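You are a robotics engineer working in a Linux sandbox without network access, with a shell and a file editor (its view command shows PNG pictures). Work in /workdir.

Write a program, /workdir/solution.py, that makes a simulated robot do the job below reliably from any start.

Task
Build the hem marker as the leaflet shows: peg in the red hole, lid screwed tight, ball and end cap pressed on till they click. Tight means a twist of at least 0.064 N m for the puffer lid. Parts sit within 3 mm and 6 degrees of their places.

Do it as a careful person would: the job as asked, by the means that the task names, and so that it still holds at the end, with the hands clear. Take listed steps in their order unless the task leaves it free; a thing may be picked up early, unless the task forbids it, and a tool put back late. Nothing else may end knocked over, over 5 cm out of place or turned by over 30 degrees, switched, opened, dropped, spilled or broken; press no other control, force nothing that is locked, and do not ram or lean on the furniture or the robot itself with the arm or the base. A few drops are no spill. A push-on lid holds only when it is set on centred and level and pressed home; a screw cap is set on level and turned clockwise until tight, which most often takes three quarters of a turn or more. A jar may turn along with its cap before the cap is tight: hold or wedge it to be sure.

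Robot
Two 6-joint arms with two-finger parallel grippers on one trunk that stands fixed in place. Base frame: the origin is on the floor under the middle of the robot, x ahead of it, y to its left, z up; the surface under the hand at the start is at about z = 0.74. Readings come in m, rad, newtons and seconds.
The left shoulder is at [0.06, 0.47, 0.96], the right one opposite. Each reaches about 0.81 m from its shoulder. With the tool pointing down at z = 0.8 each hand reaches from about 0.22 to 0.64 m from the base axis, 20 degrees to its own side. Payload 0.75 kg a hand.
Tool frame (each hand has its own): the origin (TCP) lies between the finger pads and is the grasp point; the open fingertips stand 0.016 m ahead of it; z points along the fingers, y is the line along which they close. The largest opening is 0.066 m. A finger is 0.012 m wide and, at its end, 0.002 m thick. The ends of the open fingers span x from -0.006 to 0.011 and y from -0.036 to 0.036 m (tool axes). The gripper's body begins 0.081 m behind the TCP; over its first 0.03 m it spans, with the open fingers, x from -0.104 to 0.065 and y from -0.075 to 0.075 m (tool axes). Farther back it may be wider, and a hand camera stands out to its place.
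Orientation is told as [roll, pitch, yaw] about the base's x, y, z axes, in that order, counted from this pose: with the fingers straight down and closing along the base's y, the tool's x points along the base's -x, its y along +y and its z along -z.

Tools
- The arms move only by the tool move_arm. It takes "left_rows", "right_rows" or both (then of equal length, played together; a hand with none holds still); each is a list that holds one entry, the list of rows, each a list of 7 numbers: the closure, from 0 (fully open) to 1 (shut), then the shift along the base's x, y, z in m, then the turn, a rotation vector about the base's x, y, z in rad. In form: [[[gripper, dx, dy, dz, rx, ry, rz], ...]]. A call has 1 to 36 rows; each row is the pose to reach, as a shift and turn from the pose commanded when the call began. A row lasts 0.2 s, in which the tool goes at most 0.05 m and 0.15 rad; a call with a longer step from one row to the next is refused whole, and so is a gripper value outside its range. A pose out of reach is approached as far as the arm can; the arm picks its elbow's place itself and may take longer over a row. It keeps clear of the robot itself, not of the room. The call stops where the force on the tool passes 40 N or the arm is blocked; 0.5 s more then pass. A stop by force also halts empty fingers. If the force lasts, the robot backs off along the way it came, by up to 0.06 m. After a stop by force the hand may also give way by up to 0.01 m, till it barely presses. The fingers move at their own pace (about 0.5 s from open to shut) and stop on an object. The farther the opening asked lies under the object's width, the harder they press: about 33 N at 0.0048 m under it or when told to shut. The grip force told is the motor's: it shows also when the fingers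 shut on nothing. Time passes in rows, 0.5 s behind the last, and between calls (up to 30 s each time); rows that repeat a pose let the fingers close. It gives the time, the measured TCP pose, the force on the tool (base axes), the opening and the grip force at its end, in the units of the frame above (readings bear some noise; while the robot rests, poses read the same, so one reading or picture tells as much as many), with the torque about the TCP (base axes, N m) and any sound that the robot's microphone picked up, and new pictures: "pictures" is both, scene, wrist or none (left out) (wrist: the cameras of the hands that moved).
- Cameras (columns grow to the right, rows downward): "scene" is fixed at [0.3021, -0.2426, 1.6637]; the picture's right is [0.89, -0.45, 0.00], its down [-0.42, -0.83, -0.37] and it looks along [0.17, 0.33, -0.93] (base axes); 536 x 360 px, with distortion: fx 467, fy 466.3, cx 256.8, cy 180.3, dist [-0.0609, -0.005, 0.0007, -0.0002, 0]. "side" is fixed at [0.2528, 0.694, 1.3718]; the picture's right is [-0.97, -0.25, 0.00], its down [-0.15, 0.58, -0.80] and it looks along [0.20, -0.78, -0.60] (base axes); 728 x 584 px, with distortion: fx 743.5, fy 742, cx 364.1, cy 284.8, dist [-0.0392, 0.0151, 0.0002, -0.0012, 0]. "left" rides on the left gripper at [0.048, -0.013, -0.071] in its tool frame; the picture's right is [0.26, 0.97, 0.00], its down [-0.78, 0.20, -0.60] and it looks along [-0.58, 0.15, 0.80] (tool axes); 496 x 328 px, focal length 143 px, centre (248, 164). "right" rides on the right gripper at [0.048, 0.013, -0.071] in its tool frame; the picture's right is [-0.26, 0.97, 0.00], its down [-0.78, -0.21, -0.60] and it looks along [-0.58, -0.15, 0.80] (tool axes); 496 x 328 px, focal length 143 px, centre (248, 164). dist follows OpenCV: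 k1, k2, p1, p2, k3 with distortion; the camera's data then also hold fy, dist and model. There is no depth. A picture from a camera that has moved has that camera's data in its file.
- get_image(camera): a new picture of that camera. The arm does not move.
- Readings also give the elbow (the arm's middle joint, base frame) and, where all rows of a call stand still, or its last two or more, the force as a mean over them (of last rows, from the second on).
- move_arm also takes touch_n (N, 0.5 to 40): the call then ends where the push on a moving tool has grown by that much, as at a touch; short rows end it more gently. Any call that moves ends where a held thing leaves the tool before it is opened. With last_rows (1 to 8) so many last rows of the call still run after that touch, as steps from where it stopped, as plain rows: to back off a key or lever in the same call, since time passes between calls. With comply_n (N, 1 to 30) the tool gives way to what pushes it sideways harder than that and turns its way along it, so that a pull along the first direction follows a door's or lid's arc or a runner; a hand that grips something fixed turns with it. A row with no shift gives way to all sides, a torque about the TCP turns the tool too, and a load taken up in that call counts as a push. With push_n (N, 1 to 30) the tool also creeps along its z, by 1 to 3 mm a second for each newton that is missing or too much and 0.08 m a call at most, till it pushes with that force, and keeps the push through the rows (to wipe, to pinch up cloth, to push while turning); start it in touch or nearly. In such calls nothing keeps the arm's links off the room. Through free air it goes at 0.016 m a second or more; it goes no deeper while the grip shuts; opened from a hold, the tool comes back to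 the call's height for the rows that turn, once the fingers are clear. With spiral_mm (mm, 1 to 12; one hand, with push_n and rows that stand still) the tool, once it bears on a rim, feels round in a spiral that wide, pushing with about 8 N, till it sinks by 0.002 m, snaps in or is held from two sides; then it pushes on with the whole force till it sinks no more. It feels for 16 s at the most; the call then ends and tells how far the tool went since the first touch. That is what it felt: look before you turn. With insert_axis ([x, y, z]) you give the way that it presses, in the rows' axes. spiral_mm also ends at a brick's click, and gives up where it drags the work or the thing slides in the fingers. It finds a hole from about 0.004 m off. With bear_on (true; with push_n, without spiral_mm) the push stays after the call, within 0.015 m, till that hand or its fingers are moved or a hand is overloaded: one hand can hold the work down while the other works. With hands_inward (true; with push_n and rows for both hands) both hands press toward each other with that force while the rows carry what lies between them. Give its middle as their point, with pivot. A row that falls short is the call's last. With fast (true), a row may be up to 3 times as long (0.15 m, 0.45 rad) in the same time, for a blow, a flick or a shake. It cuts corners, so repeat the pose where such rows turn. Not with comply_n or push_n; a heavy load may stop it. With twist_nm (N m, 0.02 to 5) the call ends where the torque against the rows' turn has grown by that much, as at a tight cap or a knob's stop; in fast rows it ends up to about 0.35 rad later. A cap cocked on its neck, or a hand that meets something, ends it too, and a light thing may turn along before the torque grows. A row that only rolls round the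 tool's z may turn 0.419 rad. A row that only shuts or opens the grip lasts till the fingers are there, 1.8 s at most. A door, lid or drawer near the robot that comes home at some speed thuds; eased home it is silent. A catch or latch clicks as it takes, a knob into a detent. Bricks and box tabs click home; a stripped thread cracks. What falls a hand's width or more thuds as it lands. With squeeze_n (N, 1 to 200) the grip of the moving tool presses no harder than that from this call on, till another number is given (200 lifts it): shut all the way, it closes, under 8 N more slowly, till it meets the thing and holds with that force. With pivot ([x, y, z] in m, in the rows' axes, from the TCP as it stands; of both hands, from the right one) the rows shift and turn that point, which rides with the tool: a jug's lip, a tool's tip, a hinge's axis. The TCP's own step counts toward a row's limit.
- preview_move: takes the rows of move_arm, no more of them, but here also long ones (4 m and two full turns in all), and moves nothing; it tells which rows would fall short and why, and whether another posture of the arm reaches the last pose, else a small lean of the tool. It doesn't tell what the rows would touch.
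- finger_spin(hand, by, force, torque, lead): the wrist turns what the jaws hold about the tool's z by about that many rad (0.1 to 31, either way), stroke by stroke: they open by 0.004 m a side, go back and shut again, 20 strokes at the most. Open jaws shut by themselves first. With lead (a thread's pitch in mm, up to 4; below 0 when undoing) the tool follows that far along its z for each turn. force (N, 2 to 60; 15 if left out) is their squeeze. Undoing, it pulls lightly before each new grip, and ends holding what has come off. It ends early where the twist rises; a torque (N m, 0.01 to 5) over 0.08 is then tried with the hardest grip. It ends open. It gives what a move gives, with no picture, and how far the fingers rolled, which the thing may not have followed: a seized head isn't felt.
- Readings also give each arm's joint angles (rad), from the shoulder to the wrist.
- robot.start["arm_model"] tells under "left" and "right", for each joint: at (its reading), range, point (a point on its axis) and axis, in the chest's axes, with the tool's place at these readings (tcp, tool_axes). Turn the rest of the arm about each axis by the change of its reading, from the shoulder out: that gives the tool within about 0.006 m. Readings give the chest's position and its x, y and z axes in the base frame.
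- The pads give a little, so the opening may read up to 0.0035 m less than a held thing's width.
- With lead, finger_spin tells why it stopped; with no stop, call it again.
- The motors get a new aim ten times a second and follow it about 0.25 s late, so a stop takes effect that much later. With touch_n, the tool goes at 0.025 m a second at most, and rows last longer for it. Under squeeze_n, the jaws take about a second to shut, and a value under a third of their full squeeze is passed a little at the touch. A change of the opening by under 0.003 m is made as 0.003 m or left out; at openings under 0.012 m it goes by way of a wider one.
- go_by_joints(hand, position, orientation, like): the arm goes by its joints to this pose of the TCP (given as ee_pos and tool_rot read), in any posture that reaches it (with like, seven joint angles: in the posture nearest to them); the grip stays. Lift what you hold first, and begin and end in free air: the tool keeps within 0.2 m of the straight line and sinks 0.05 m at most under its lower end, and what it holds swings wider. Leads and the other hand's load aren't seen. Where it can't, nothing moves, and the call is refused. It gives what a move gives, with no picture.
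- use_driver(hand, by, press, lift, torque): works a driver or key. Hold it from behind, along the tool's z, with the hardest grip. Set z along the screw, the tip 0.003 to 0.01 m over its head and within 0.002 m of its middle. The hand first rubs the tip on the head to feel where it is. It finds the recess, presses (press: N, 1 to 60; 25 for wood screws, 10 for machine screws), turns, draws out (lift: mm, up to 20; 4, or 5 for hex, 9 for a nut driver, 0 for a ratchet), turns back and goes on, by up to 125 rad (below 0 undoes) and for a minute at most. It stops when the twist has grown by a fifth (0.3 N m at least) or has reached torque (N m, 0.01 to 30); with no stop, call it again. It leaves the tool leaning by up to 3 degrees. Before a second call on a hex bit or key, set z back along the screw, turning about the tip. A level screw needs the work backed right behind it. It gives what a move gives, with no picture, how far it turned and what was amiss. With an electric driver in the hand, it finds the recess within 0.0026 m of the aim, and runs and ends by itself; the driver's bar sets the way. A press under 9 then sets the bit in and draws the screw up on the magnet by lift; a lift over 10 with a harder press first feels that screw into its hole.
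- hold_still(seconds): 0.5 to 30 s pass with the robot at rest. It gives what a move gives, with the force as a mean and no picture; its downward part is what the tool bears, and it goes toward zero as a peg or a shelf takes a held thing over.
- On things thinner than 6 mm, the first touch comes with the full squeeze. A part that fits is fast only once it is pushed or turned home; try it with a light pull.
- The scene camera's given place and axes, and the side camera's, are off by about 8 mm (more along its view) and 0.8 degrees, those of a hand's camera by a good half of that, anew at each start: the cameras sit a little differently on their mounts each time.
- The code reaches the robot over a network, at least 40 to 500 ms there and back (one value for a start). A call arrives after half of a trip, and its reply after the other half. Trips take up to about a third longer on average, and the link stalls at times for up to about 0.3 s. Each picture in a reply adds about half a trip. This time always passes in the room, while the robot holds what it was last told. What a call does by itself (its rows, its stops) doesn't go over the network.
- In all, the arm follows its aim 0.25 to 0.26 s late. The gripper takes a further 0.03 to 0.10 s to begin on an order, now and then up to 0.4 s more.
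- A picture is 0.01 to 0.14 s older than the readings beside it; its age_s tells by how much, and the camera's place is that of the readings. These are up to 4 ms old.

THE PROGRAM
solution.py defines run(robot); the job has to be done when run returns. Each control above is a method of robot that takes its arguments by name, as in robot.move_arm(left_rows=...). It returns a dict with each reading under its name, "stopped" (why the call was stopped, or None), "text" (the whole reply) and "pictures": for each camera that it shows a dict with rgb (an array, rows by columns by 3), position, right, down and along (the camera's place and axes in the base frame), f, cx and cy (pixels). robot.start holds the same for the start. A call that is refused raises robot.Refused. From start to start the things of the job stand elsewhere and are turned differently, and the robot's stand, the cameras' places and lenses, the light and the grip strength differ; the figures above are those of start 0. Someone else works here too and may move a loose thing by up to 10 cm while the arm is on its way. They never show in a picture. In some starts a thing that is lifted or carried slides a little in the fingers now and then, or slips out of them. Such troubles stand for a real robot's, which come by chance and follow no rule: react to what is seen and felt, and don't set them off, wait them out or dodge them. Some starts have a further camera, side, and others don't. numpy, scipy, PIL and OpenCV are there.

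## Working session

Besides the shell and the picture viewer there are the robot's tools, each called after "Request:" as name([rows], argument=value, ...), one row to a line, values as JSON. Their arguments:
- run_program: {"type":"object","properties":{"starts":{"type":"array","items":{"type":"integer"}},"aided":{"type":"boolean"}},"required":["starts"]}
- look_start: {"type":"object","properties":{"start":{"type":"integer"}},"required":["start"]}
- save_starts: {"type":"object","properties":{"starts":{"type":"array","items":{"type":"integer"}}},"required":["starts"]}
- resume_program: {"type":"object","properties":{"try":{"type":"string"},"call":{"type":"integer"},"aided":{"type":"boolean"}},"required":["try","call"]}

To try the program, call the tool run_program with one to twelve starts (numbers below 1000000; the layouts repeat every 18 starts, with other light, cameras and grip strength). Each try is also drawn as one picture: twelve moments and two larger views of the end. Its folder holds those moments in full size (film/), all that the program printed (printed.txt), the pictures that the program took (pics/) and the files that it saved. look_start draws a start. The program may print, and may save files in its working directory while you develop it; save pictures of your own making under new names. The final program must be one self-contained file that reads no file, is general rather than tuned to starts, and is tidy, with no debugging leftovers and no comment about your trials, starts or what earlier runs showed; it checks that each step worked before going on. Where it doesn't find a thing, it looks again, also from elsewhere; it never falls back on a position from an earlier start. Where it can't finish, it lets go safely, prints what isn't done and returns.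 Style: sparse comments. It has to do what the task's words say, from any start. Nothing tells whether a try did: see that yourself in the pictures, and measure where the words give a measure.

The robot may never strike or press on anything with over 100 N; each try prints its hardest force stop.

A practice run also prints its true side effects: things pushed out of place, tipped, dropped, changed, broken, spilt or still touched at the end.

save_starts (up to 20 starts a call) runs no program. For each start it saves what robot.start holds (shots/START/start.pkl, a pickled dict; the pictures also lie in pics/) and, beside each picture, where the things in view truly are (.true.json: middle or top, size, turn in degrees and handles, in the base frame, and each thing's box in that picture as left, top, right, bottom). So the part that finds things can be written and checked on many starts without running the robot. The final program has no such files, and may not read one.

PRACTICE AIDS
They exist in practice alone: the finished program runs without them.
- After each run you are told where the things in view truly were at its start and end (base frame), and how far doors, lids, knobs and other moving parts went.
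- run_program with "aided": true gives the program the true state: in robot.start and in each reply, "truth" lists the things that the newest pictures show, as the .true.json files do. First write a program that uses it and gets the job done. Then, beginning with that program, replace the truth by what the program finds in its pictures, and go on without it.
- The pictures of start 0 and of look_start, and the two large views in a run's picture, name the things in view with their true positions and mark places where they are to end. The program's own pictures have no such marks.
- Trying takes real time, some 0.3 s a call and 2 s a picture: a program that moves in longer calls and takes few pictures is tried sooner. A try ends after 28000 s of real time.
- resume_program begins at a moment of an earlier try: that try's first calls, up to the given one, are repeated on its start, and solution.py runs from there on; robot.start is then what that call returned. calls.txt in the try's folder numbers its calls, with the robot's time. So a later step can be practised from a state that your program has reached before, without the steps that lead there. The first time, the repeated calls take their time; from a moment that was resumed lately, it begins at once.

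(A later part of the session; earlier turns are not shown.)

```bash
cd /workdir && ls runs/026_start62 && cat runs/026_start62/printed.txt | tail -20; cat src/a_geometry.py
```

```text
calls.txt
dev.txt
film
film.png
log.pkl
look_011_left.png
look_013_left.png
look_022_right.png
look_024_right.png
look_026_scene.png
look_027_scene.png
look_029_left.png
look_031_left.png
look_038_left.png
look_040_scene.png
look_042_left.png
look_044_left.png
look_048_left.png
look_051_left.png
look_055_left.png
look_055_right.png
look_058_left.png
look_058_right.png
look_061_left.png
look_061_right.png
look_064_left.png
look_064_right.png
look_067_left.png
look_067_right.png
look_072_left.png
look_072_right.png
look_076_scene.png
look_078_left.png
look_080_left.png
look_084_left.png
look_087_left.png
look_091_left.png
look_094_scene.png
look_096_left.png
look_098_left.png
look_102_left.png
look_106_left.png
look_109_left.png
look_109_right.png
look_112_left.png
look_112_right.png
look_116_left.png
look_116_right.png
look_119_left.png
look_119_right.png
look_124_left.png
look_124_right.png
look_128_scene.png
look_130_left.png
look_132_left.png
look_136_left.png
look_140_left.png
look_145_left.png
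look_145_right.png
look_148_left.png
look_148_right.png
look_151_left.png
look_151_right.png
look_154_left.png
look_154_right.png
look_157_left.png
look_157_right.png
look_160_left.png
look_160_right.png
look_163_left.png
look_163_right.png
look_168_left.png
look_168_right.png
look_174_left.png
look_176_left.png
look_180_left.png
look_183_scene.png
look_185_right.png
look_187_right.png
look_191_right.png
look_193_right.png
look_197_right.png
look_199_scene.png
look_201_right.png
look_203_right.png
look_207_right.png
look_210_right.png
look_213_left.png
look_213_right.png
look_216_left.png
look_216_right.png
look_219_left.png
look_219_right.png
look_222_left.png
look_222_right.png
look_227_left.png
look_227_right.png
look_230_left.png
look_232_left.png
look_236_left.png
look_239_scene.png
look_241_right.png
look_243_right.png
look_247_right.png
look_249_right.png
look_253_left.png
look_253_right.png
look_256_left.png
look_256_right.png
look_259_left.png
look_259_right.png
look_262_left.png
look_262_right.png
look_267_left.png
look_267_right.png
look_271_left.png
look_273_left.png
look_277_left.png
look_280_scene.png
look_283_left.png
look_285_left.png
look_289_left.png
look_293_left.png
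look_297_left.png
look_297_right.png
look_300_left.png
look_300_right.png
look_304_left.png
look_304_right.png
look_309_left.png
look_309_right.png
look_316_left.png
look_318_left.png
look_322_left.png
look_326_left.png
look_328_left.png
look_334_left.png
look_343_left.png
look_345_left.png
look_349_left.png
look_353_left.png
look_355_left.png
look_361_left.png
look_370_left.png
look_372_left.png
look_376_left.png
look_380_left.png
look_382_left.png
look_388_left.png
look_397_left.png
look_399_left.png
look_403_left.png
look_407_left.png
look_409_left.png
look_415_left.png
look_424_left.png
look_426_left.png
look_430_left.png
look_434_left.png
look_436_left.png
look_442_left.png
look_451_left.png
look_453_left.png
look_457_left.png
look_461_left.png
look_463_left.png
look_473_left.png
look_487_left.png
look_489_left.png
look_493_left.png
look_496_scene.png
look_498_right.png
look_500_right.png
look_504_right.png
look_506_right.png
look_510_left.png
look_510_right.png
look_513_left.png
look_513_right.png
look_518_left.png
look_518_right.png
look_521_left.png
look_521_right.png
look_526_left.png
look_526_right.png
look_529_left.png
look_529_right.png
look_538_left.png
look_538_right.png
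look_543_left.png
look_543_right.png
look_546_left.png
look_548_left.png
look_552_left.png
look_555_scene.png
look_557_left.png
look_559_left.png
look_563_left.png
look_565_left.png
look_568_left.png
look_568_right.png
look_571_left.png
look_571_right.png
look_576_left.png
look_576_right.png
look_579_left.png
look_579_right.png
look_582_left.png
look_582_right.png
look_589_left.png
look_589_right.png
look_594_left.png
look_594_right.png
look_598_left.png
look_600_left.png
look_604_left.png
pics
printed.txt
solution.py
state_102.pkl
state_124.pkl
state_136.pkl
state_168.pkl
state_181.pkl
state_191.pkl
state_197.pkl
state_207.pkl
state_227.pkl
state_237.pkl
state_247.pkl
state_26.pkl
state_267.pkl
state_278.pkl
state_289.pkl
state_309.pkl
state_323.pkl
state_340.pkl
state_350.pkl
state_367.pkl
state_377.pkl
state_38.pkl
state_394.pkl
state_404.pkl
state_421.pkl
state_431.pkl
state_448.pkl
state_458.pkl
state_48.pkl
state_484.pkl
state_494.pkl
state_504.pkl
state_543.pkl
state_553.pkl
state_563.pkl
state_594.pkl
state_72.pkl
state_84.pkl
state_91.pkl
the hem marker is built
from contextlib import suppress

import cv2
import numpy as np
from scipy.ndimage import distance_transform_edt
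from scipy.sparse.csgraph import dijkstra
from scipy.spatial import ConvexHull

cv2.setNumThreads(1)

MM = 1e-3
DEG = np.pi / 180
EX, EY, EZ = np.eye(3)
TABLE = 0.74


class Trouble(Exception):
    pass


# ---------------------------------------------------------------- geometry

def unit(v):
    return np.asarray(v, float) / np.linalg.norm(v)


def norm(v):
    return np.linalg.norm(v, axis=-1)


def ramp(x, lo, hi):
    return np.clip((x - lo) / (hi - lo), 0, 1)


def skew(v):
    return np.array([[0, -v[2], v[1]], [v[2], 0, -v[0]], [-v[1], v[0], 0]])


def turn(v):
    return cv2.Rodrigues(np.asarray(v, float))[0]


def rotvec(R):
    v = np.array([R[2, 1] - R[1, 2], R[0, 2] - R[2, 0], R[1, 0] - R[0, 1]]) / 2
    s, c = np.linalg.norm(v), (R[0, 0] + R[1, 1] + R[2, 2] - 1) / 2
    if c < -0.999:
        return cv2.Rodrigues(np.ascontiguousarray(R))[0].ravel()
    return v * (np.arctan2(s, c) / s) if s > 1e-9 else v


def frame(p=(0, 0, 0), R=None):
    T = np.eye(4)
    T[:3, 3] = p
    if R is not None:
        T[:3, :3] = R
    return T


def about(axis, angle):
    """Poses that turn by each angle about a coordinate axis."""
    angle = np.asarray(angle, float)
    T = np.zeros(angle.shape + (4, 4))
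    i, j = (axis + 1) % 3, (axis + 2) % 3
    T[..., axis, axis] = T[..., 3, 3] = 1
    T[..., i, i] = T[..., j, j] = np.cos(angle)
    T[..., j, i] = np.sin(angle)
    T[..., i, j] = -T[..., j, i]
    return T


def at(x, y, z):
    return frame(np.array([x, y, z]) * MM)


def inv(T):
    return frame(-T[:3, :3].T @ T[:3, 3], T[:3, :3].T)


def apply(T, X):
    return np.asarray(X) @ T[:3, :3].T + T[:3, 3]


def nudge(T, xi):
    return T @ frame(xi[:3], turn(xi[3:]))


def gap(A, B):
    D = inv(A) @ B
    return np.r_[D[:3, 3], rotvec(D[:3, :3])]


def offset(A, B):
    """The shift and turn from A to B in the base's axes."""
    return np.r_[B[:3, 3] - A[:3, 3], rotvec(B[:3, :3] @ A[:3, :3].T)]


def blend(A, B, t):
    return nudge(A, gap(A, B) * t)


def shifted(T, d):
    T = np.array(T)
    T[..., :3, 3] += d
    return T


def turned(T, v, pivot):
    R = turn(v)
    return frame(pivot - R @ pivot, R) @ T


def heading(v):
    return np.arctan2(v[1], v[0])


def wrap(a):
    return (a + np.pi) % (2 * np.pi) - np.pi


def swing(a, b):
    """The smallest rotation that takes direction a to direction b."""
    n = np.cross(a, b)
    s = np.linalg.norm(n)
    if s < 1e-9:
        return np.eye(3) if a @ b > 0 else turn(np.pi * unit(np.cross(a, np.roll(a, 1) + (0.1, 0.2, 0.3))))
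    return turn(n / s * np.arctan2(s, a @ b))


class Solid:
    """A convex piece of a shape."""

    def __init__(self, points, colour, creases=True, outlined=True):
        self.points, self.colour = np.asarray(points, float), colour
        hull = ConvexHull(self.points)
        normals = hull.equations[:, :3]
        self.planes = hull.equations[np.unique(hull.equations.round(6) + 0.0, axis=0, return_index=True)[1]]
        face, k = np.nonzero(hull.neighbors > np.arange(len(normals))[:, None])
        n1, n2 = normals[face], normals[hull.neighbors[face, k]]
        bend = (n1 * n2).sum(1)
        keep = (bend < 0.9999) & outlined
        self.ends = np.c_[hull.simplices[face, (k + 1) % 3], hull.simplices[face, (k + 2) % 3]][keep]
        self.n1, self.n2, self.sharp = n1[keep], n2[keep], (bend[keep] < 0.6) & creases
        self.centre = (self.points.min(0) + self.points.max(0)) / 2
        self.radius, self.volume = norm(self.points - self.centre).max(), hull.volume

    def edges(self, eye):
        """Vertex pairs of the edges that face the eye, and which of them are outline."""
        to_eye = eye - self.points[self.ends[:, 0]]
        f1, f2 = (self.n1 * to_eye).sum(1) > 0, (self.n2 * to_eye).sum(1) > 0
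        use = (f1 != f2) | (self.sharp & f1)
        return self.ends[use], (f1 != f2)[use]

    def hides(self, eye, X, grow):
        """Which of the points X lie behind or in this solid, seen from the eye."""
        ray = X - eye
        t = np.clip(ray @ (self.centre - eye) / (ray * ray).sum(1), 0, 1)
        near = np.linalg.norm(eye + ray * t[:, None] - self.centre, axis=1) < self.radius + 2 * max(grow, 0)
        if near.any():
            room = grow - self.planes[:, :3] @ eye - self.planes[:, 3]
            rate = ray[near] @ self.planes[:, :3].T
            cross = room / np.where(np.abs(rate) < 1e-12, 1e-12, rate)
            enter = np.where(rate < 0, cross, 0).max(1)
            near[near] = enter < np.where(rate >= 0, cross, 1).min(1).clip(max=1)
        return near

    def distance(self, X):
        return (X @ self.planes[:, :3].T + self.planes[:, 3]).max(1)


class Mark:
    """A closed line on a flat face: a label's border or the rim of a hole."""

    def __init__(self, points, normal, colour=None):
        self.points, self.normal, self.colour = np.asarray(points, float), np.asarray(normal, float), colour
        self.centre = self.points.mean(0)
        self.radius = norm(self.points - self.centre).max()
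        n = np.arange(len(self.points))
        self.ends = np.c_[n, np.roll(n, -1)]

    def edges(self, eye):
        facing = self.normal @ unit(eye - self.centre) > 0.25
        ends = self.ends if facing else self.ends[:0]
        return ends, np.full(len(ends), self.colour is not None)


class Bulk:
    """The distance field of a shape, for keeping clear of it."""

    def __init__(self, shape, cell=1.5 * MM, pad=24 * MM):
        self.shape, self.cell, self.pad = shape, cell, pad
        solids = [piece for piece in shape if isinstance(piece, Solid)]
        self.corners = np.vstack([solid.points for solid in solids])
        self.centre = (self.corners.min(0) + self.corners.max(0)) / 2
        self.radius = norm(self.corners - self.centre).max()
        self.origin = self.corners.min(0) - pad
        inside = np.zeros(np.ceil((np.ptp(self.corners, axis=0) + 2 * pad) / cell).astype(int) + 1, bool)
        for solid in solids:
            lo, hi = self.cells(solid.points.min(0)), self.cells(solid.points.max(0)) + 1
            for layer in np.mgrid[tuple(map(slice, lo, hi))].reshape(3, hi[0] - lo[0], -1).transpose(1, 2, 0):
                inside[tuple(layer.T)] |= solid.distance(self.origin + layer * cell) < cell / 4
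        self.field = ((distance_transform_edt(~inside) - distance_transform_edt(inside) + inside - 0.25) * cell).astype(np.float32)

    def cells(self, X):
        return ((X - self.origin) / self.cell + 0.5).astype(int)

    def distance(self, X):
        return self.field.take(np.ravel_multi_index(self.cells(X).T, self.field.shape, mode='clip'))

    def skin(self, spacing):
        points = np.vstack([self.corners, self.origin + np.argwhere(np.abs(self.field) < self.cell / 2) * self.cell])
        points = points[self.distance(points) > -self.cell]
        return points[np.unique(np.floor(points / spacing), axis=0, return_index=True)[1]]


def hull(points, colour='black', **options):
    return Solid(np.array(points) * MM, colour, **options)


def box(x, y, z, colour='black', **options):
    return hull([(a, b, c) for a in x for b in y for c in z], colour, **options)


def circle(r, z, n=24):
    a = (np.arange(n) + 0.5) * 2 * np.pi / n
    r = r * (1 + (np.pi / n) ** 2 / 3)
    return np.c_[r * np.cos(a), r * np.sin(a), np.full(n, z)] * MM


def lathe(profile, colour, n=24, **options):
    return Solid(np.vstack([circle(r, z, n) for r, z in profile]), colour, **options)


def oblong(x, y, z, colour=None):
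    return Mark(np.array([(x[0], y[0], z), (x[1], y[0], z), (x[1], y[1], z), (x[0], y[1], z)]) * MM, EZ, colour)


def both(v, mid=0.0):
    return mid - v, mid + v
```

```bash
cd /workdir && cat src/b_shapes.py src/c_vision.py
```

```text
# ---------------------------------------------------------------- shapes (mm)

class Kind:
    """A part: its shape, the ways to hold it and to lie, and the twin poses that only its details tell apart."""

    def __init__(self, colour, shape, holds=(), round_=False, cell=1.6 * MM, slants=(0,), twins=(), give=0.0, swings=np.eye(4)[None]):
        self.colour, self.shape, self.round, self.slants = colour, shape, round_, np.array(slants) * DEG
        self.give, self.swings = give, swings
        self.twins, self.details = twins, [piece for piece in shape if piece.colour not in (None, colour)]
        self.bulk = Bulk(shape, cell, 20 * MM + 3 * cell)
        self.skin = self.bulk.skin(5 * cell)
        solids = [piece for piece in shape if isinstance(piece, Solid)]
        self.weight_centre = np.average([s.centre for s in solids], axis=0, weights=[s.volume for s in solids])
        self.rests = self.resting_poses()
        self.grasps = [g for hold in holds for g in self.grasps_of(*hold)]

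    def resting_poses(self):
        planes = Solid(self.bulk.corners, None).planes
        height = -planes[:, :3] @ self.weight_centre - planes[:, 3]
        under = self.weight_centre + planes[:, :3] * height[:, None]
        downs = []
        for n in planes[(under @ planes[:, :3].T + planes[:, 3]).max(1) < 1e-6, :3]:
            n = np.array([np.hypot(*n[:2]), 0, n[2]]) if self.round else n
            if all(n @ known < 0.99 for known in downs):
                downs.append(n)
        rests = [self.laid(frame(R=swing(n, -EZ))) for n in sorted(downs, key=lambda n: n[2])]
        return [T for T in rests if self.steadiness(T) > 0.1]

    def rest(self, up):
        return max(self.rests, key=lambda T: T[2, :3] @ up)

    def laid(self, T):
        """The pose T moved up or down until the part touches the table."""
        return shifted(T, EZ * (TABLE - apply(T, self.bulk.corners)[:, 2].min()))

    def steadiness(self, T):
        """The slope on which it would tip over, lying like T."""
        X = apply(T, self.bulk.corners) - apply(T, self.weight_centre)
        feet = X[X[:, 2] < X[:, 2].min() + 0.1 * MM]
        return (feet @ circle(1 / MM, 0).T).max(0).min() / -feet[0, 2]

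    def apart(self, A, B):
        """Whether two poses differ by more than a fit can bridge."""
        axes = (A - B)[:3, 2:3] if self.round else (A - B)[:3, :3]
        return norm(apply(A - B, self.bulk.centre)) > 7 * MM or norm(axes.T).max() > 0.3

    def alike(self, T, count=18):
        """The poses that look like T and may differ in how the part can be taken from the table."""
        if not self.round:
            return T[None]
        if abs(T[2, 2]) > 0.95:
            return T @ about(2, np.arange(count) * 2 * np.pi / count)
        return T @ about(2, heading(T[2]) + np.r_[self.slants, self.slants + np.pi])

    def grasps_of(self, point, across, width, cost=0.0, fits=True):
        point, y, width = np.array(point) * MM, unit(across), width * MM
        for lean in np.arange(0, 181 if self.round else 360, 12) * DEG:
            z = turn(y * lean) @ unit(y * y[2] - EZ)
            for roll in (1, -1):
                for depth in (12, 7):
                    T = frame(point, np.c_[np.cross(y, z) * roll, y * roll, z]) @ at(-3, 0, -depth)
                    shut, wide = (self.bulk.distance(apply(T, hand_points(w))).min() for w in (width, width + 12 * MM))
                    if shut > -1.6 * MM and wide > 2.5 * MM:
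                        yield Grasp(T, width, point, cost + 0.04 * (depth - 7), fits)


class Grasp:
    def __init__(self, T, width, point, cost, fits=True, caution=7.0):
        self.T, self.width, self.point, self.cost, self.fits, self.caution = T, width, point, cost, fits, caution


def finger_shape(side):
    def face(*points):
        return [(x, (17 - z) * 0.1, z) for x, z in points]

    def piece(points):
        return hull(np.array(points) * (1, side, 1), creases=False)

    knuckle = [(17 + 9.6 * np.cos(a), -50.1 + 9.6 * np.sin(a)) for a in np.arange(16) * np.pi / 8]
    return [piece(face((-1.9, 16.2), (7.8, 16), (-20.6, -55.6), (-26.8, -53.9))
                  + [(-1.9, 2.4, 16.2), (-20.6, 27, -55.6), (-26.8, 27, -53.9), (-12.3, 23.4, -34.7), (-20, 23.4, -34.7)]),
            piece(face((8, 16.2), (-1.9, 16.2), (10.5, -43.7), (18.7, -36.8))
                  + [(8, 2.4, 16.2), (-1.9, 2.4, 16.2), (18.7, 25.6, -36.8), (10.5, 25.6, -43.7)]),
            piece(face(*knuckle) + [(x, 27, z) for x, z in knuckle]),
            piece([(x, y, z) for x in (-19.2, 18.9) for y in (8, 27) for z in (-55.6, -82)])]


def screw_holes(side):
    ring = circle(1.1, 0, 12)[:, [0, 2, 1]]
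    return [Mark((ring + np.array([x, 7.95, -62.2]) * MM) * (1, side, 1), -side * EY, 'void') for x in (-12.2, 0, 12.1)]


def palm_shape():
    return [hull([(x, y * w, z) for x in both(23) for y in (-1, 1) for w, z in ((75, -81), (75, -100), (36, -135))]),
            box(both(24), both(30), (-165, -110)), box(both(28), both(28), (-225, -160)),
            hull([(x, y, z) for y in both(24) for x, z in ((-106, -117), (-93, -93), (-50, -116), (-63, -141))]),
            box((-60, -20), both(14), (-140, -118)), box((44, 65), both(23), (-90, -68)),
            hull([(x, y * w, z) for y in (-1, 1) for x, w, z in ((50, 17, -76), (50, 17, -86), (18, 4, -90), (18, 4, -100))])]


def hand_points(width):
    return np.vstack([PALM_SKIN, FINGER_SKIN + EY * width / 2, (FINGER_SKIN + EY * width / 2) * (1, -1, 1)])


FINGERS = {side: Bulk(finger_shape(side)) for side in (1, -1)}
PALM = Bulk(palm_shape(), 4 * MM, 40 * MM)
FOREARM = Bulk([box((-40, 320), both(35), both(35))], 7 * MM, 50 * MM)
UPPER_ARM = [box((0, 340), both(45), both(65))]
PALM_SKIN, FOREARM_SKIN = PALM.skin(20 * MM), FOREARM.skin(45 * MM)
FINGER_SKIN = np.vstack([[p for p in FINGERS[1].skin(4 * MM) if p[2] > -2 * MM],
                         [p for p in FINGERS[1].skin(11 * MM) if p[2] <= -2 * MM]])
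HAND_MARGIN = np.clip(-0.1 * hand_points(0)[:, 2], 0, 10 * MM)


def make_pokes():
    """Poses of the shut hand that touch the end of a part with the fingertips."""
    tips = np.array([p for p in hand_points(0) if p[2] > 12 * MM])
    for lean, side in [(0, 0)] + [(a * DEG, b * DEG) for a in (20, 40, 58) for b in range(0, 360, 45)]:
        way = np.r_[np.sin(lean) * np.cos(side), np.sin(lean) * np.sin(side), np.cos(lean)]
        point = np.average(tips, axis=0, weights=np.exp(tips @ way / (0.7 * MM)))
        yield Grasp(frame(R=swing(way, EZ)) @ frame(-point), 0.0, np.zeros(3), 0.6 * (1 - way[0]))


def make_kinds():
    holes = [Mark(circle(r, 0, 16)[:, [0, 2, 1]] + np.array([0, 5.8 * side, z]) * MM, side * EY, colour) for side in (-1, 1)
             for r, z, colour in ((2.6, 49.1, None), (2.6, 74.1, None), (2.6, 99.1, None), (5.75, 74.1, 'red'))]
    plate = [(x * (50.2 + 14.8 * np.cos(a)), y * (30.2 + 14.8 * np.sin(a)), z)
             for x in (-1, 1) for y in (-1, 1) for a in np.linspace(0, np.pi / 2, 5) for z in (0, 4.2)]
    bulb = [(20.3 * np.sin(a), 31.2 - 21.4 * np.cos(a)) for a in np.linspace(0.15, np.pi - 0.15, 16)]
    rolls = about(2, np.arange(19) * 2.4) @ about(1, 8 * DEG * np.sqrt(np.arange(19)))
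    kinds = {
        'leaflet': Kind('white', [
            hull([(x, y, z) for y in both(210) for x, z in ((0, 3.5), (5, 0), (193, 262), (188, 265))], 'white'),
            hull([(x, y, z) for y in both(195) for x, z in ((10, 0), (193, 0), (193, 255))], 'white', outlined=False)], cell=6 * MM),
        'foot': Kind('navy', [
            hull(plate, 'navy'), box(both(60.2), both(40.2), (3.2, 14.1), 'navy'), box(both(14.9, -20), both(11), (14.1, 39), 'navy'),
            oblong(both(10, -20), both(6), 39), oblong(both(25.2, 28), both(8.2, -22), 14.1, 'wood')],
            [((-20, 0, 27), EX, 30), ((-20, 0, 27), EY, 22)], cell=2 * MM, twins=about(2, [np.pi])),
        'rest': Kind('wood', [
            box(both(18), both(60), (0, 3), 'wood'), box(both(18), (-55, -43), (3, 14), 'wood'), box(both(18), (43, 55), (3, 14), 'wood')], cell=2 * MM),
        'rule': Kind('wood', [
            box(both(9.9), both(5.8), (0, 190.3), 'wood'), lathe([(2.8, 189), (2.8, 198)], 'brass', 12), *holes],
            [((0, 0, 95), EX, 20), ((0, 0, 80), EX, 20, 0.2), ((0, 0, 110), EX, 20, 0.3), ((0, 0, 95), EY, 12, 0.3)],
            twins=at(0, 0, 190.3) @ about(1, [np.pi])),
        'peg': Kind('red', [
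            lathe([(7.7, 0), (7.7, 12)], 'red'), lathe([(4, 11), (4, 18.1)], 'steel', 16),
            lathe([(2.4, 17), (2.4, 40.8), (1.4, 42.3)], 'steel', 12, creases=False)],
            [((0, 0, 8.5), EY, 15.6), ((0, 0, 6), EY, 15.6, 0.1)], True),
        'slider': Kind('black', [
            box(both(13.7), both(9.6), (0, 41.4)), box(both(18.2, 58.1), both(18.2), (0, 19.3)), box((12.7, 41), both(5), (0.2, 15)),
            oblong(both(10.2), both(6.15), 41.4), oblong(both(15.3, 58.1), both(15.3), 19.3)],
            [((4, 0, 26), EY, 19.2), ((0, 0, 30), EX, 27.4, 0.2), ((52, 0, 11), EY, 36.4, 0.6)]),
        'puffer': Kind('white', [
            box(both(14.8), both(14.8), (0, 34.4), 'white'), lathe([(10.9, 33.4), (10.9, 43.4)], 'white'), Mark(circle(8.2, 43.4), EZ),
            hull([(x, s * y, z) for x, y in ((14.3, 3.3), (35.9, 10.8)) for s in (-1, 1) for z in (25.5, 30.1)], 'brass')],
            [((0, 0, 29), EY, 29.6)] + [((0, 0, 42), (1, y, 0), 21.8, 1.0) for y in (0, 1, -1)]
            + [((0, y, z), EX, 29.6, 0.7, False) for y, z in ((9, 16), (-9, 16), (0, 10))],
            twins=about(2, np.arange(1, 4) * np.pi / 2)),
        'cartridge': Kind('sky', [lathe([(5.9, 0), (7.15, 2), (7.15, 40.8), (5.3, 43.4)], 'sky', creases=False)],
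            [((0, 0, 38), EY, 14.3), ((0, 0, 22), EY, 14.3, 0.2, False)], True),
        'lid': Kind('black', [lathe([(15, 0), (15, 18.3)], 'black', 32), lathe([(3.1, 17), (3.1, 28)], 'brass', 12, creases=False)],
            [((0, 0, 12.5), EY, 30)], True),
        'ball': Kind('orange', [
            lathe(bulb, 'orange', 32, creases=False), lathe([(8.55, 1), (8.55, 14)], 'orange', creases=False),
            lathe([(9.3, 0), (9.3, 3.4)], 'orange', creases=False)],
            [((0, 0, 31), (0, 1, z), 41, 1.2 * abs(z)) for z in (0, 0.8, -0.8)], True, slants=(0, 20, -20, 38, -38),
            give=4 * MM, swings=at(0, 0, 31) @ rolls @ about(2, -np.arange(19) * 2.4) @ at(0, 0, -31)),
        'cap': Kind('brass', [lathe([(10.7, 0), (10.7, 11.9), (7, 13.7), (3, 14.6)], 'brass', creases=False)],
            [((0, 0, 8.5), EY, 21.4)], True)}
    foot, rule, ball = kinds['foot'], kinds['rule'], kinds['ball']
    foot.rests = foot.rests[:1]
    rule.rests = [shifted(rule.rest(-EY), EZ * 14 * MM), rule.rest(-EY), rule.rest(EX)]
    ball.rests = [ball.laid(about(1, tilt * DEG)) for tilt in (90, 70, 0, 120)]
    return kinds


# ---------------------------------------------------------------- pictures

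TABLE_RGB = np.array([105., 121., 109.])


def sample(image, uv):
    flat = np.asarray(uv, np.float32).reshape(-1, 2)
    pad = 256 - len(flat) % 256
    grid = np.vstack([flat, np.zeros((pad, 2), np.float32)]).reshape(-1, 256, 2)
    out = cv2.remap(image, grid, None, cv2.INTER_LINEAR, borderMode=cv2.BORDER_REPLICATE)
    return out.reshape((-1,) + image.shape[2:])[:len(flat)].reshape(np.shape(uv)[:-1] + image.shape[2:])


def camera_pose(picture):
    u, _, vt = np.linalg.svd(np.array([picture[k] for k in ('right', 'down', 'along')], float).T)
    return frame(picture['position'], u @ vt)


class Body:
    """A shape that rides on a node; one that is not fitted only hides others."""

    def __init__(self, shape, node, local=np.eye(4), fitted=True, grow=0.3 * MM):
        self.shape, self.node, self.local, self.fitted, self.grow = shape, node, local, fitted, grow

    def world(self):
        return self.node.world() @ self.local


class Sight:
    """How bodies should show in a camera."""

    def __init__(self, picture, camera, bodies):
        self.f = np.array([picture['f'], picture.get('fy', picture['f'])], float)
        self.c = np.array([picture['cx'], picture['cy']], float) - 0.5
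        self.camera, self.bodies, self.size = camera, bodies, np.array(np.shape(picture['rgb'])[1::-1])

    def pixels(self, Xc):
        return Xc[..., :2] / np.maximum(Xc[..., 2:], 1e-4) * self.f + self.c

    def project(self, X):
        return self.pixels(apply(inv(self.camera.world()), X))

    def inside(self, uv, border=3):
        return ((uv > border) & (uv < self.size - 1 - border)).all(-1)

    def covered(self, bodies):
        mask, to_camera = np.zeros(self.size[::-1], np.uint8), inv(self.camera.world())
        for body in bodies:
            for piece in body.shape:
                Xc = apply(to_camera @ body.world(), piece.points)
                if Xc[:, 2].min() > 0.01:
                    cv2.fillConvexPoly(mask, cv2.convexHull(self.pixels(Xc).round().astype(np.int32)), 1)
        return cv2.dilate(mask, np.ones((3, 3)))

    def unexplained(self):
        return 1 - self.covered(self.bodies)

    def outlines(self, mover=None, only=None):
        """The visible outlines of all fitted bodies, or of those that a given node moves in the picture."""
        eye, screens = self.camera.world()[:3, 3], []
        for body in self.bodies:
            T = body.world()
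            screens += [(body, piece, inv(T), apply(T, piece.centre) - eye) for piece in body.shape if isinstance(piece, Solid)]
        rays, radii = np.array([s[3] for s in screens]), np.array([s[1].radius + 2 * s[0].grow for s in screens])
        found = []
        for body in self.bodies:
            if not body.fitted or only and body.node not in only or mover and body.node.rides_on(mover) == self.camera.rides_on(mover):
                continue
            outline = Outline(self, body.shape, body.world(), body)
            if outline.weight.sum() >= 4:
                X = apply(body.world(), outline.X)
                middle = X.mean(0) - eye
                apart = np.arccos(np.clip(rays @ unit(middle) / norm(rays), -1, 1))
                near = (apart < half_angle(radii, rays) + half_angle(norm(X - X.mean(0)).max(), middle))
                seen = np.ones(len(X), bool)
                for k in np.nonzero(near & (norm(rays) - radii < norm(X - eye).max()))[0]:
                    owner, piece, N, _ = screens[k]
                    hidden = piece.hides(apply(N, eye), apply(N, X), -0.1 * MM if owner is body else owner.grow)
                    seen &= ~hidden | (owner is body and outline.piece == body.shape.index(piece))
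                outline.keep(seen)
            if outline.weight.sum() >= 4:
                found.append(outline)
        return found


class View(Sight):
    """A picture, undistorted and balanced on the green table."""

    def __init__(self, picture, camera, bodies, table):
        super().__init__(picture, camera, bodies)
        rgb = np.asarray(picture['rgb'])[..., :3].astype(np.float32)
        if picture.get('dist') is not None:
            K = np.array([[self.f[0], 0, self.c[0]], [0, self.f[1], self.c[1]], [0, 0, 1]])
            rgb = cv2.undistort(rgb, K, np.asarray(picture['dist'], float))
        Xc = apply(inv(camera.world()), table)
        uv = self.pixels(Xc)
        u, v = uv[self.inside(uv) & (Xc[:, 2] > 0.03)].astype(int).T
        bare = rgb[v, u][self.unexplained()[v, u] > 0]
        if len(bare) > 150:
            camera.gain = (TABLE_RGB / np.median(bare + 1, axis=0)).astype(np.float32)
        self.rgb, self.glare = rgb * camera.gain, ramp(rgb[..., :2].min(2), 225, 248)
        soft = cv2.GaussianBlur(self.rgb, (0, 0), 0.6) + 8
        self.light = np.log(soft.sum(2) / np.float32(TABLE_RGB.sum() + 24))
        self.red, self.blue = np.log(soft[..., 0] / soft[..., 1]), np.log(soft[..., 2] / soft[..., 1])
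        self.maps = {}
        sums = cv2.blur(cv2.blur(np.dstack([self.like('table') * self.light, self.like('table')]), (31, 31)), (31, 31))
        self.light -= sums[..., 0] / (sums[..., 1] + 0.03)

    def like(self, colour):
        """How well each pixel fits a colour, from 0 to 1."""
        if colour not in self.maps:
            l, a, b = self.light, self.red, self.blue
            self.maps[colour] = {
                'table': lambda: ramp(np.hypot(a + 0.14, b + 0.11), 0.14, 0.08) * ramp(l, -1.1, -0.8),
                'navy': lambda: ramp(b, 0.0, 0.16) * ramp(a, -0.04, -0.14),
                'sky': lambda: ramp(b, 0.04, 0.24) * ramp(a, -0.22, -0.34) * ramp(l, -0.65, -0.35),
                'wood': lambda: ramp(a, -0.04, 0.12) * ramp(a, 0.55, 0.4) * ramp(b, -0.12, -0.3),
                'brass': lambda: np.maximum(ramp(a, -0.06, 0.1) * ramp(a, 0.6, 0.45) * ramp(b, -0.15, -0.45), 0.7 * self.glare),
                'red': lambda: ramp(a, 0.05, 0.45) * ramp(b + 0.5 * a, -0.2, 0.0),
                'orange': lambda: ramp(a, 0.15, 0.55) * ramp(b, 0.0, -0.18),
                'white': lambda: np.maximum(ramp(np.hypot(a, b) - 0.25 * l.clip(0.1), 0.11, 0.03) * ramp(l, -0.5, -0.15), 0.7 * self.glare),
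                'steel': lambda: ramp(np.hypot(a, b), 0.14, 0.06),
                'void': lambda: ramp(cv2.medianBlur((l * 60 + 160).clip(0, 255).astype(np.uint8), 21) / 60 - 160 / 60 - l, 0.08, 0.4),
                'black': lambda: ramp(l, -0.15, -0.45) * ramp(np.hypot(a, b) + 0.1 * l, 0.13, 0.06),
            }[colour]().astype(np.float32)
        return self.maps[colour]


def half_angle(radius, ray):
    return np.where(radius < norm(ray), np.arcsin(np.minimum(radius / norm(ray), 1)), np.pi)


class Outline:
    """Points along the edges of a shape as a view should show them, and where they are found."""

    def __init__(self, view, shape, T, body=None, spacing=2.0):
        self.view, self.shape, self.body = view, shape, body
        M = inv(view.camera.world()) @ T
        eye, edges = inv(M)[:3, 3], []
        for k, piece in enumerate(shape):
            ends, rim = piece.edges(eye)
            edges.append(np.c_[piece.points[ends].reshape(-1, 6), np.tile([*piece.centre, k], (len(rim), 1)), rim])
        edges = np.vstack(edges)
        a, b = apply(M, edges[:, :3]), apply(M, edges[:, 3:6])
        length = norm(view.pixels(a) - view.pixels(b))
        count = np.where(np.maximum(a[:, 2], b[:, 2]) > 0.01, np.clip(np.round(length / spacing), 1, 70), 0).astype(int)
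        i = np.repeat(np.arange(len(edges)), count)
        t = (np.arange(len(i)) - np.repeat(np.cumsum(count) - count, count) + 0.5) / count[i]
        self.along = edges[i, 3:6] - edges[i, :3]
        self.X = edges[i, :3] + self.along * t[:, None]
        self.inward, self.piece, self.rim = edges[i, 6:9] - self.X, edges[i, 9].astype(int), edges[i, 10] > 0
        self.weight = np.minimum(length[i] / count[i] / spacing, 1)
        self.place(T)
        self.target, self.trust, self.noise = self.uv, np.zeros(len(i)), 1.0
        self.keep((self.depth > 0.015) & view.inside(self.uv))

    def keep(self, which):
        for name in ('X', 'along', 'inward', 'piece', 'rim', 'weight', 'uv', 'depth', 'normal', 'target', 'trust'):
            setattr(self, name, getattr(self, name)[which])

    def place(self, T):
        M = inv(self.view.camera.world()) @ T
        Xc = apply(M, np.array([self.X, self.X + self.along * 1e-3, self.X + self.inward * 1e-3]))
        self.uv, along, inward = self.view.pixels(Xc)
        normal = (along - self.uv)[:, ::-1] * (1, -1) / (norm(along - self.uv)[:, None] + 1e-12)
        self.normal = normal * np.where((normal * (inward - self.uv)).sum(1) > 0, -1, 1)[:, None]
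        self.depth = Xc[0, :, 2]

    def contrast(self, uv, reach=1.4, which=slice(None)):
        """At places uv (points by candidates by 2): how much more of its colour lies inside than outside."""
        out = np.zeros(uv.shape[:2], np.float32)
        colours, rim = np.array([str(piece.colour) for piece in self.shape])[self.piece[which]], self.rim[which]
        for colour in set(colours[rim]):
            i = rim & (colours == colour)
            step, like = self.normal[which][i, None] * reach, self.view.like(colour)
            out[i] = sample(like, uv[i] - step) - sample(like, uv[i] + step)
        return out

    def sparse(self, most=120):
        pick = np.nonzero(self.rim)[0]
        return pick[::len(pick) // most + 1]

    def slide(self, radius):
        """Finds the shift of the whole outline in the picture that fits its colours best."""
        pick, step = self.sparse(), max(1.0, radius / 12)
        self.trust, self.noise = np.zeros(len(self.X)), 2 + step
        if self.weight[pick].sum() < 3:
            return 0.0
        g = np.arange(-np.ceil(radius / step), np.ceil(radius / step) + 0.1) * step
        shifts = np.stack(np.meshgrid(g, g), -1).reshape(-1, 2)
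        fit = self.weight[pick] @ self.contrast(self.uv[pick, None] + shifts, 1.0 + 0.6 * step, pick) / self.weight[pick].sum()
        best = np.argmax(fit * (1 - 0.15 * (shifts ** 2).sum(1) / radius ** 2))
        self.target = self.uv + shifts[best]
        self.trust[pick] = self.weight[pick] * ramp(fit[best], 0.08, 0.25)
        return float(fit[best])

    def snap(self, radius):
        """Finds for each point the nearest fitting edge in the picture."""
        s = np.arange(-radius - 1, radius + 1.01, 0.5)
        line = self.uv[:, None] + self.normal[:, None] * s[:, None]
        side = self.normal[:, None, ::-1] * (0.7, -0.7)
        rgb = (sample(self.view.rgb, line + side) + sample(self.view.rgb, line - side)) / 2
        slope = norm(rgb[:, 2:] - rgb[:, :-2])
        before, mid, after = slope[:, :-2], slope[:, 1:-1], slope[:, 2:]
        s = s[2:-2]
        strength = ramp(mid / (rgb[:, 2:-2].mean(2) + 25), 0.03, 0.22) * (mid >= before) * (mid > after)
        match = np.where(self.rim[:, None], 0.35 + 0.65 * ramp(self.contrast(line[:, 2:-2]), -0.05, 0.45), 0.7)
        worth = np.sqrt(strength) * match
        i, k = np.arange(len(line)), np.argmax(worth * np.exp(-0.7 * (s / radius) ** 2), axis=1)
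        bend = np.minimum(before + after - 2 * mid, -1e-6)[i, k]
        self.target = self.uv + self.normal * (s[k] + 0.25 * np.clip((before - after)[i, k] / bend, -2, 2))[:, None]
        self.trust, self.noise = self.weight * worth[i, k], 0.7

    def misses(self):
        """The misses along the normals in pixels, and their change with a twist of the body about its origin."""
        view, C, T = self.view, self.view.camera.world(), self.body.world()
        Xc = apply(inv(C) @ T, self.X)
        g = self.normal * view.f / Xc[:, 2:]
        g = np.c_[g, -(g * Xc[:, :2]).sum(1) / Xc[:, 2]] @ C[:3, :3].T
        return ((view.pixels(Xc) - self.target) * self.normal).sum(1), np.c_[g, np.cross(self.X @ T[:3, :3].T, g)]

    def twist(self):
        origin = self.body.world()[:3, 3]
        return self.body.node.twist(origin) - self.view.camera.twist(origin)

    def doubt(self, cover):
        """By how many pixels the outline may be off."""
        J, G = self.misses()[1], self.twist()
        return np.sqrt(((J @ (G @ cover @ G.T)) * J).sum(1).max())

    def evidence(self, tolerance):
        """What the targets tell of the twist, allowing that the outline is a little swollen or displaced."""
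        miss, J = self.misses()
        w = self.trust / (1 + (miss / tolerance) ** 2) ** 2 / self.noise ** 2 / (1 + self.trust.sum() / 200)
        slack = np.hypot(0.2 * self.noise, 0.1 * MM * self.view.f[0] / self.depth.mean())
        J = np.c_[J, self.rim * 1.5, self.normal]
        H, e = J.T @ (J * w[:, None]), J.T @ (w * miss)
        K = H[:6, 6:] @ np.linalg.inv(H[6:, 6:] + np.eye(3) / slack ** 2)
        return H[:6, :6] - K @ H[6:, :6], e[:6] - K @ e[6:]

    def quality(self):
        """The share of the outline that lies on an edge of the picture."""
        hit = (np.abs(self.misses()[0]) < 0.9) & (self.trust > 0.25 * self.weight)
        share = self.weight * np.where(self.rim, 1, 0.3)
        return float(share @ hit / share.sum())
```

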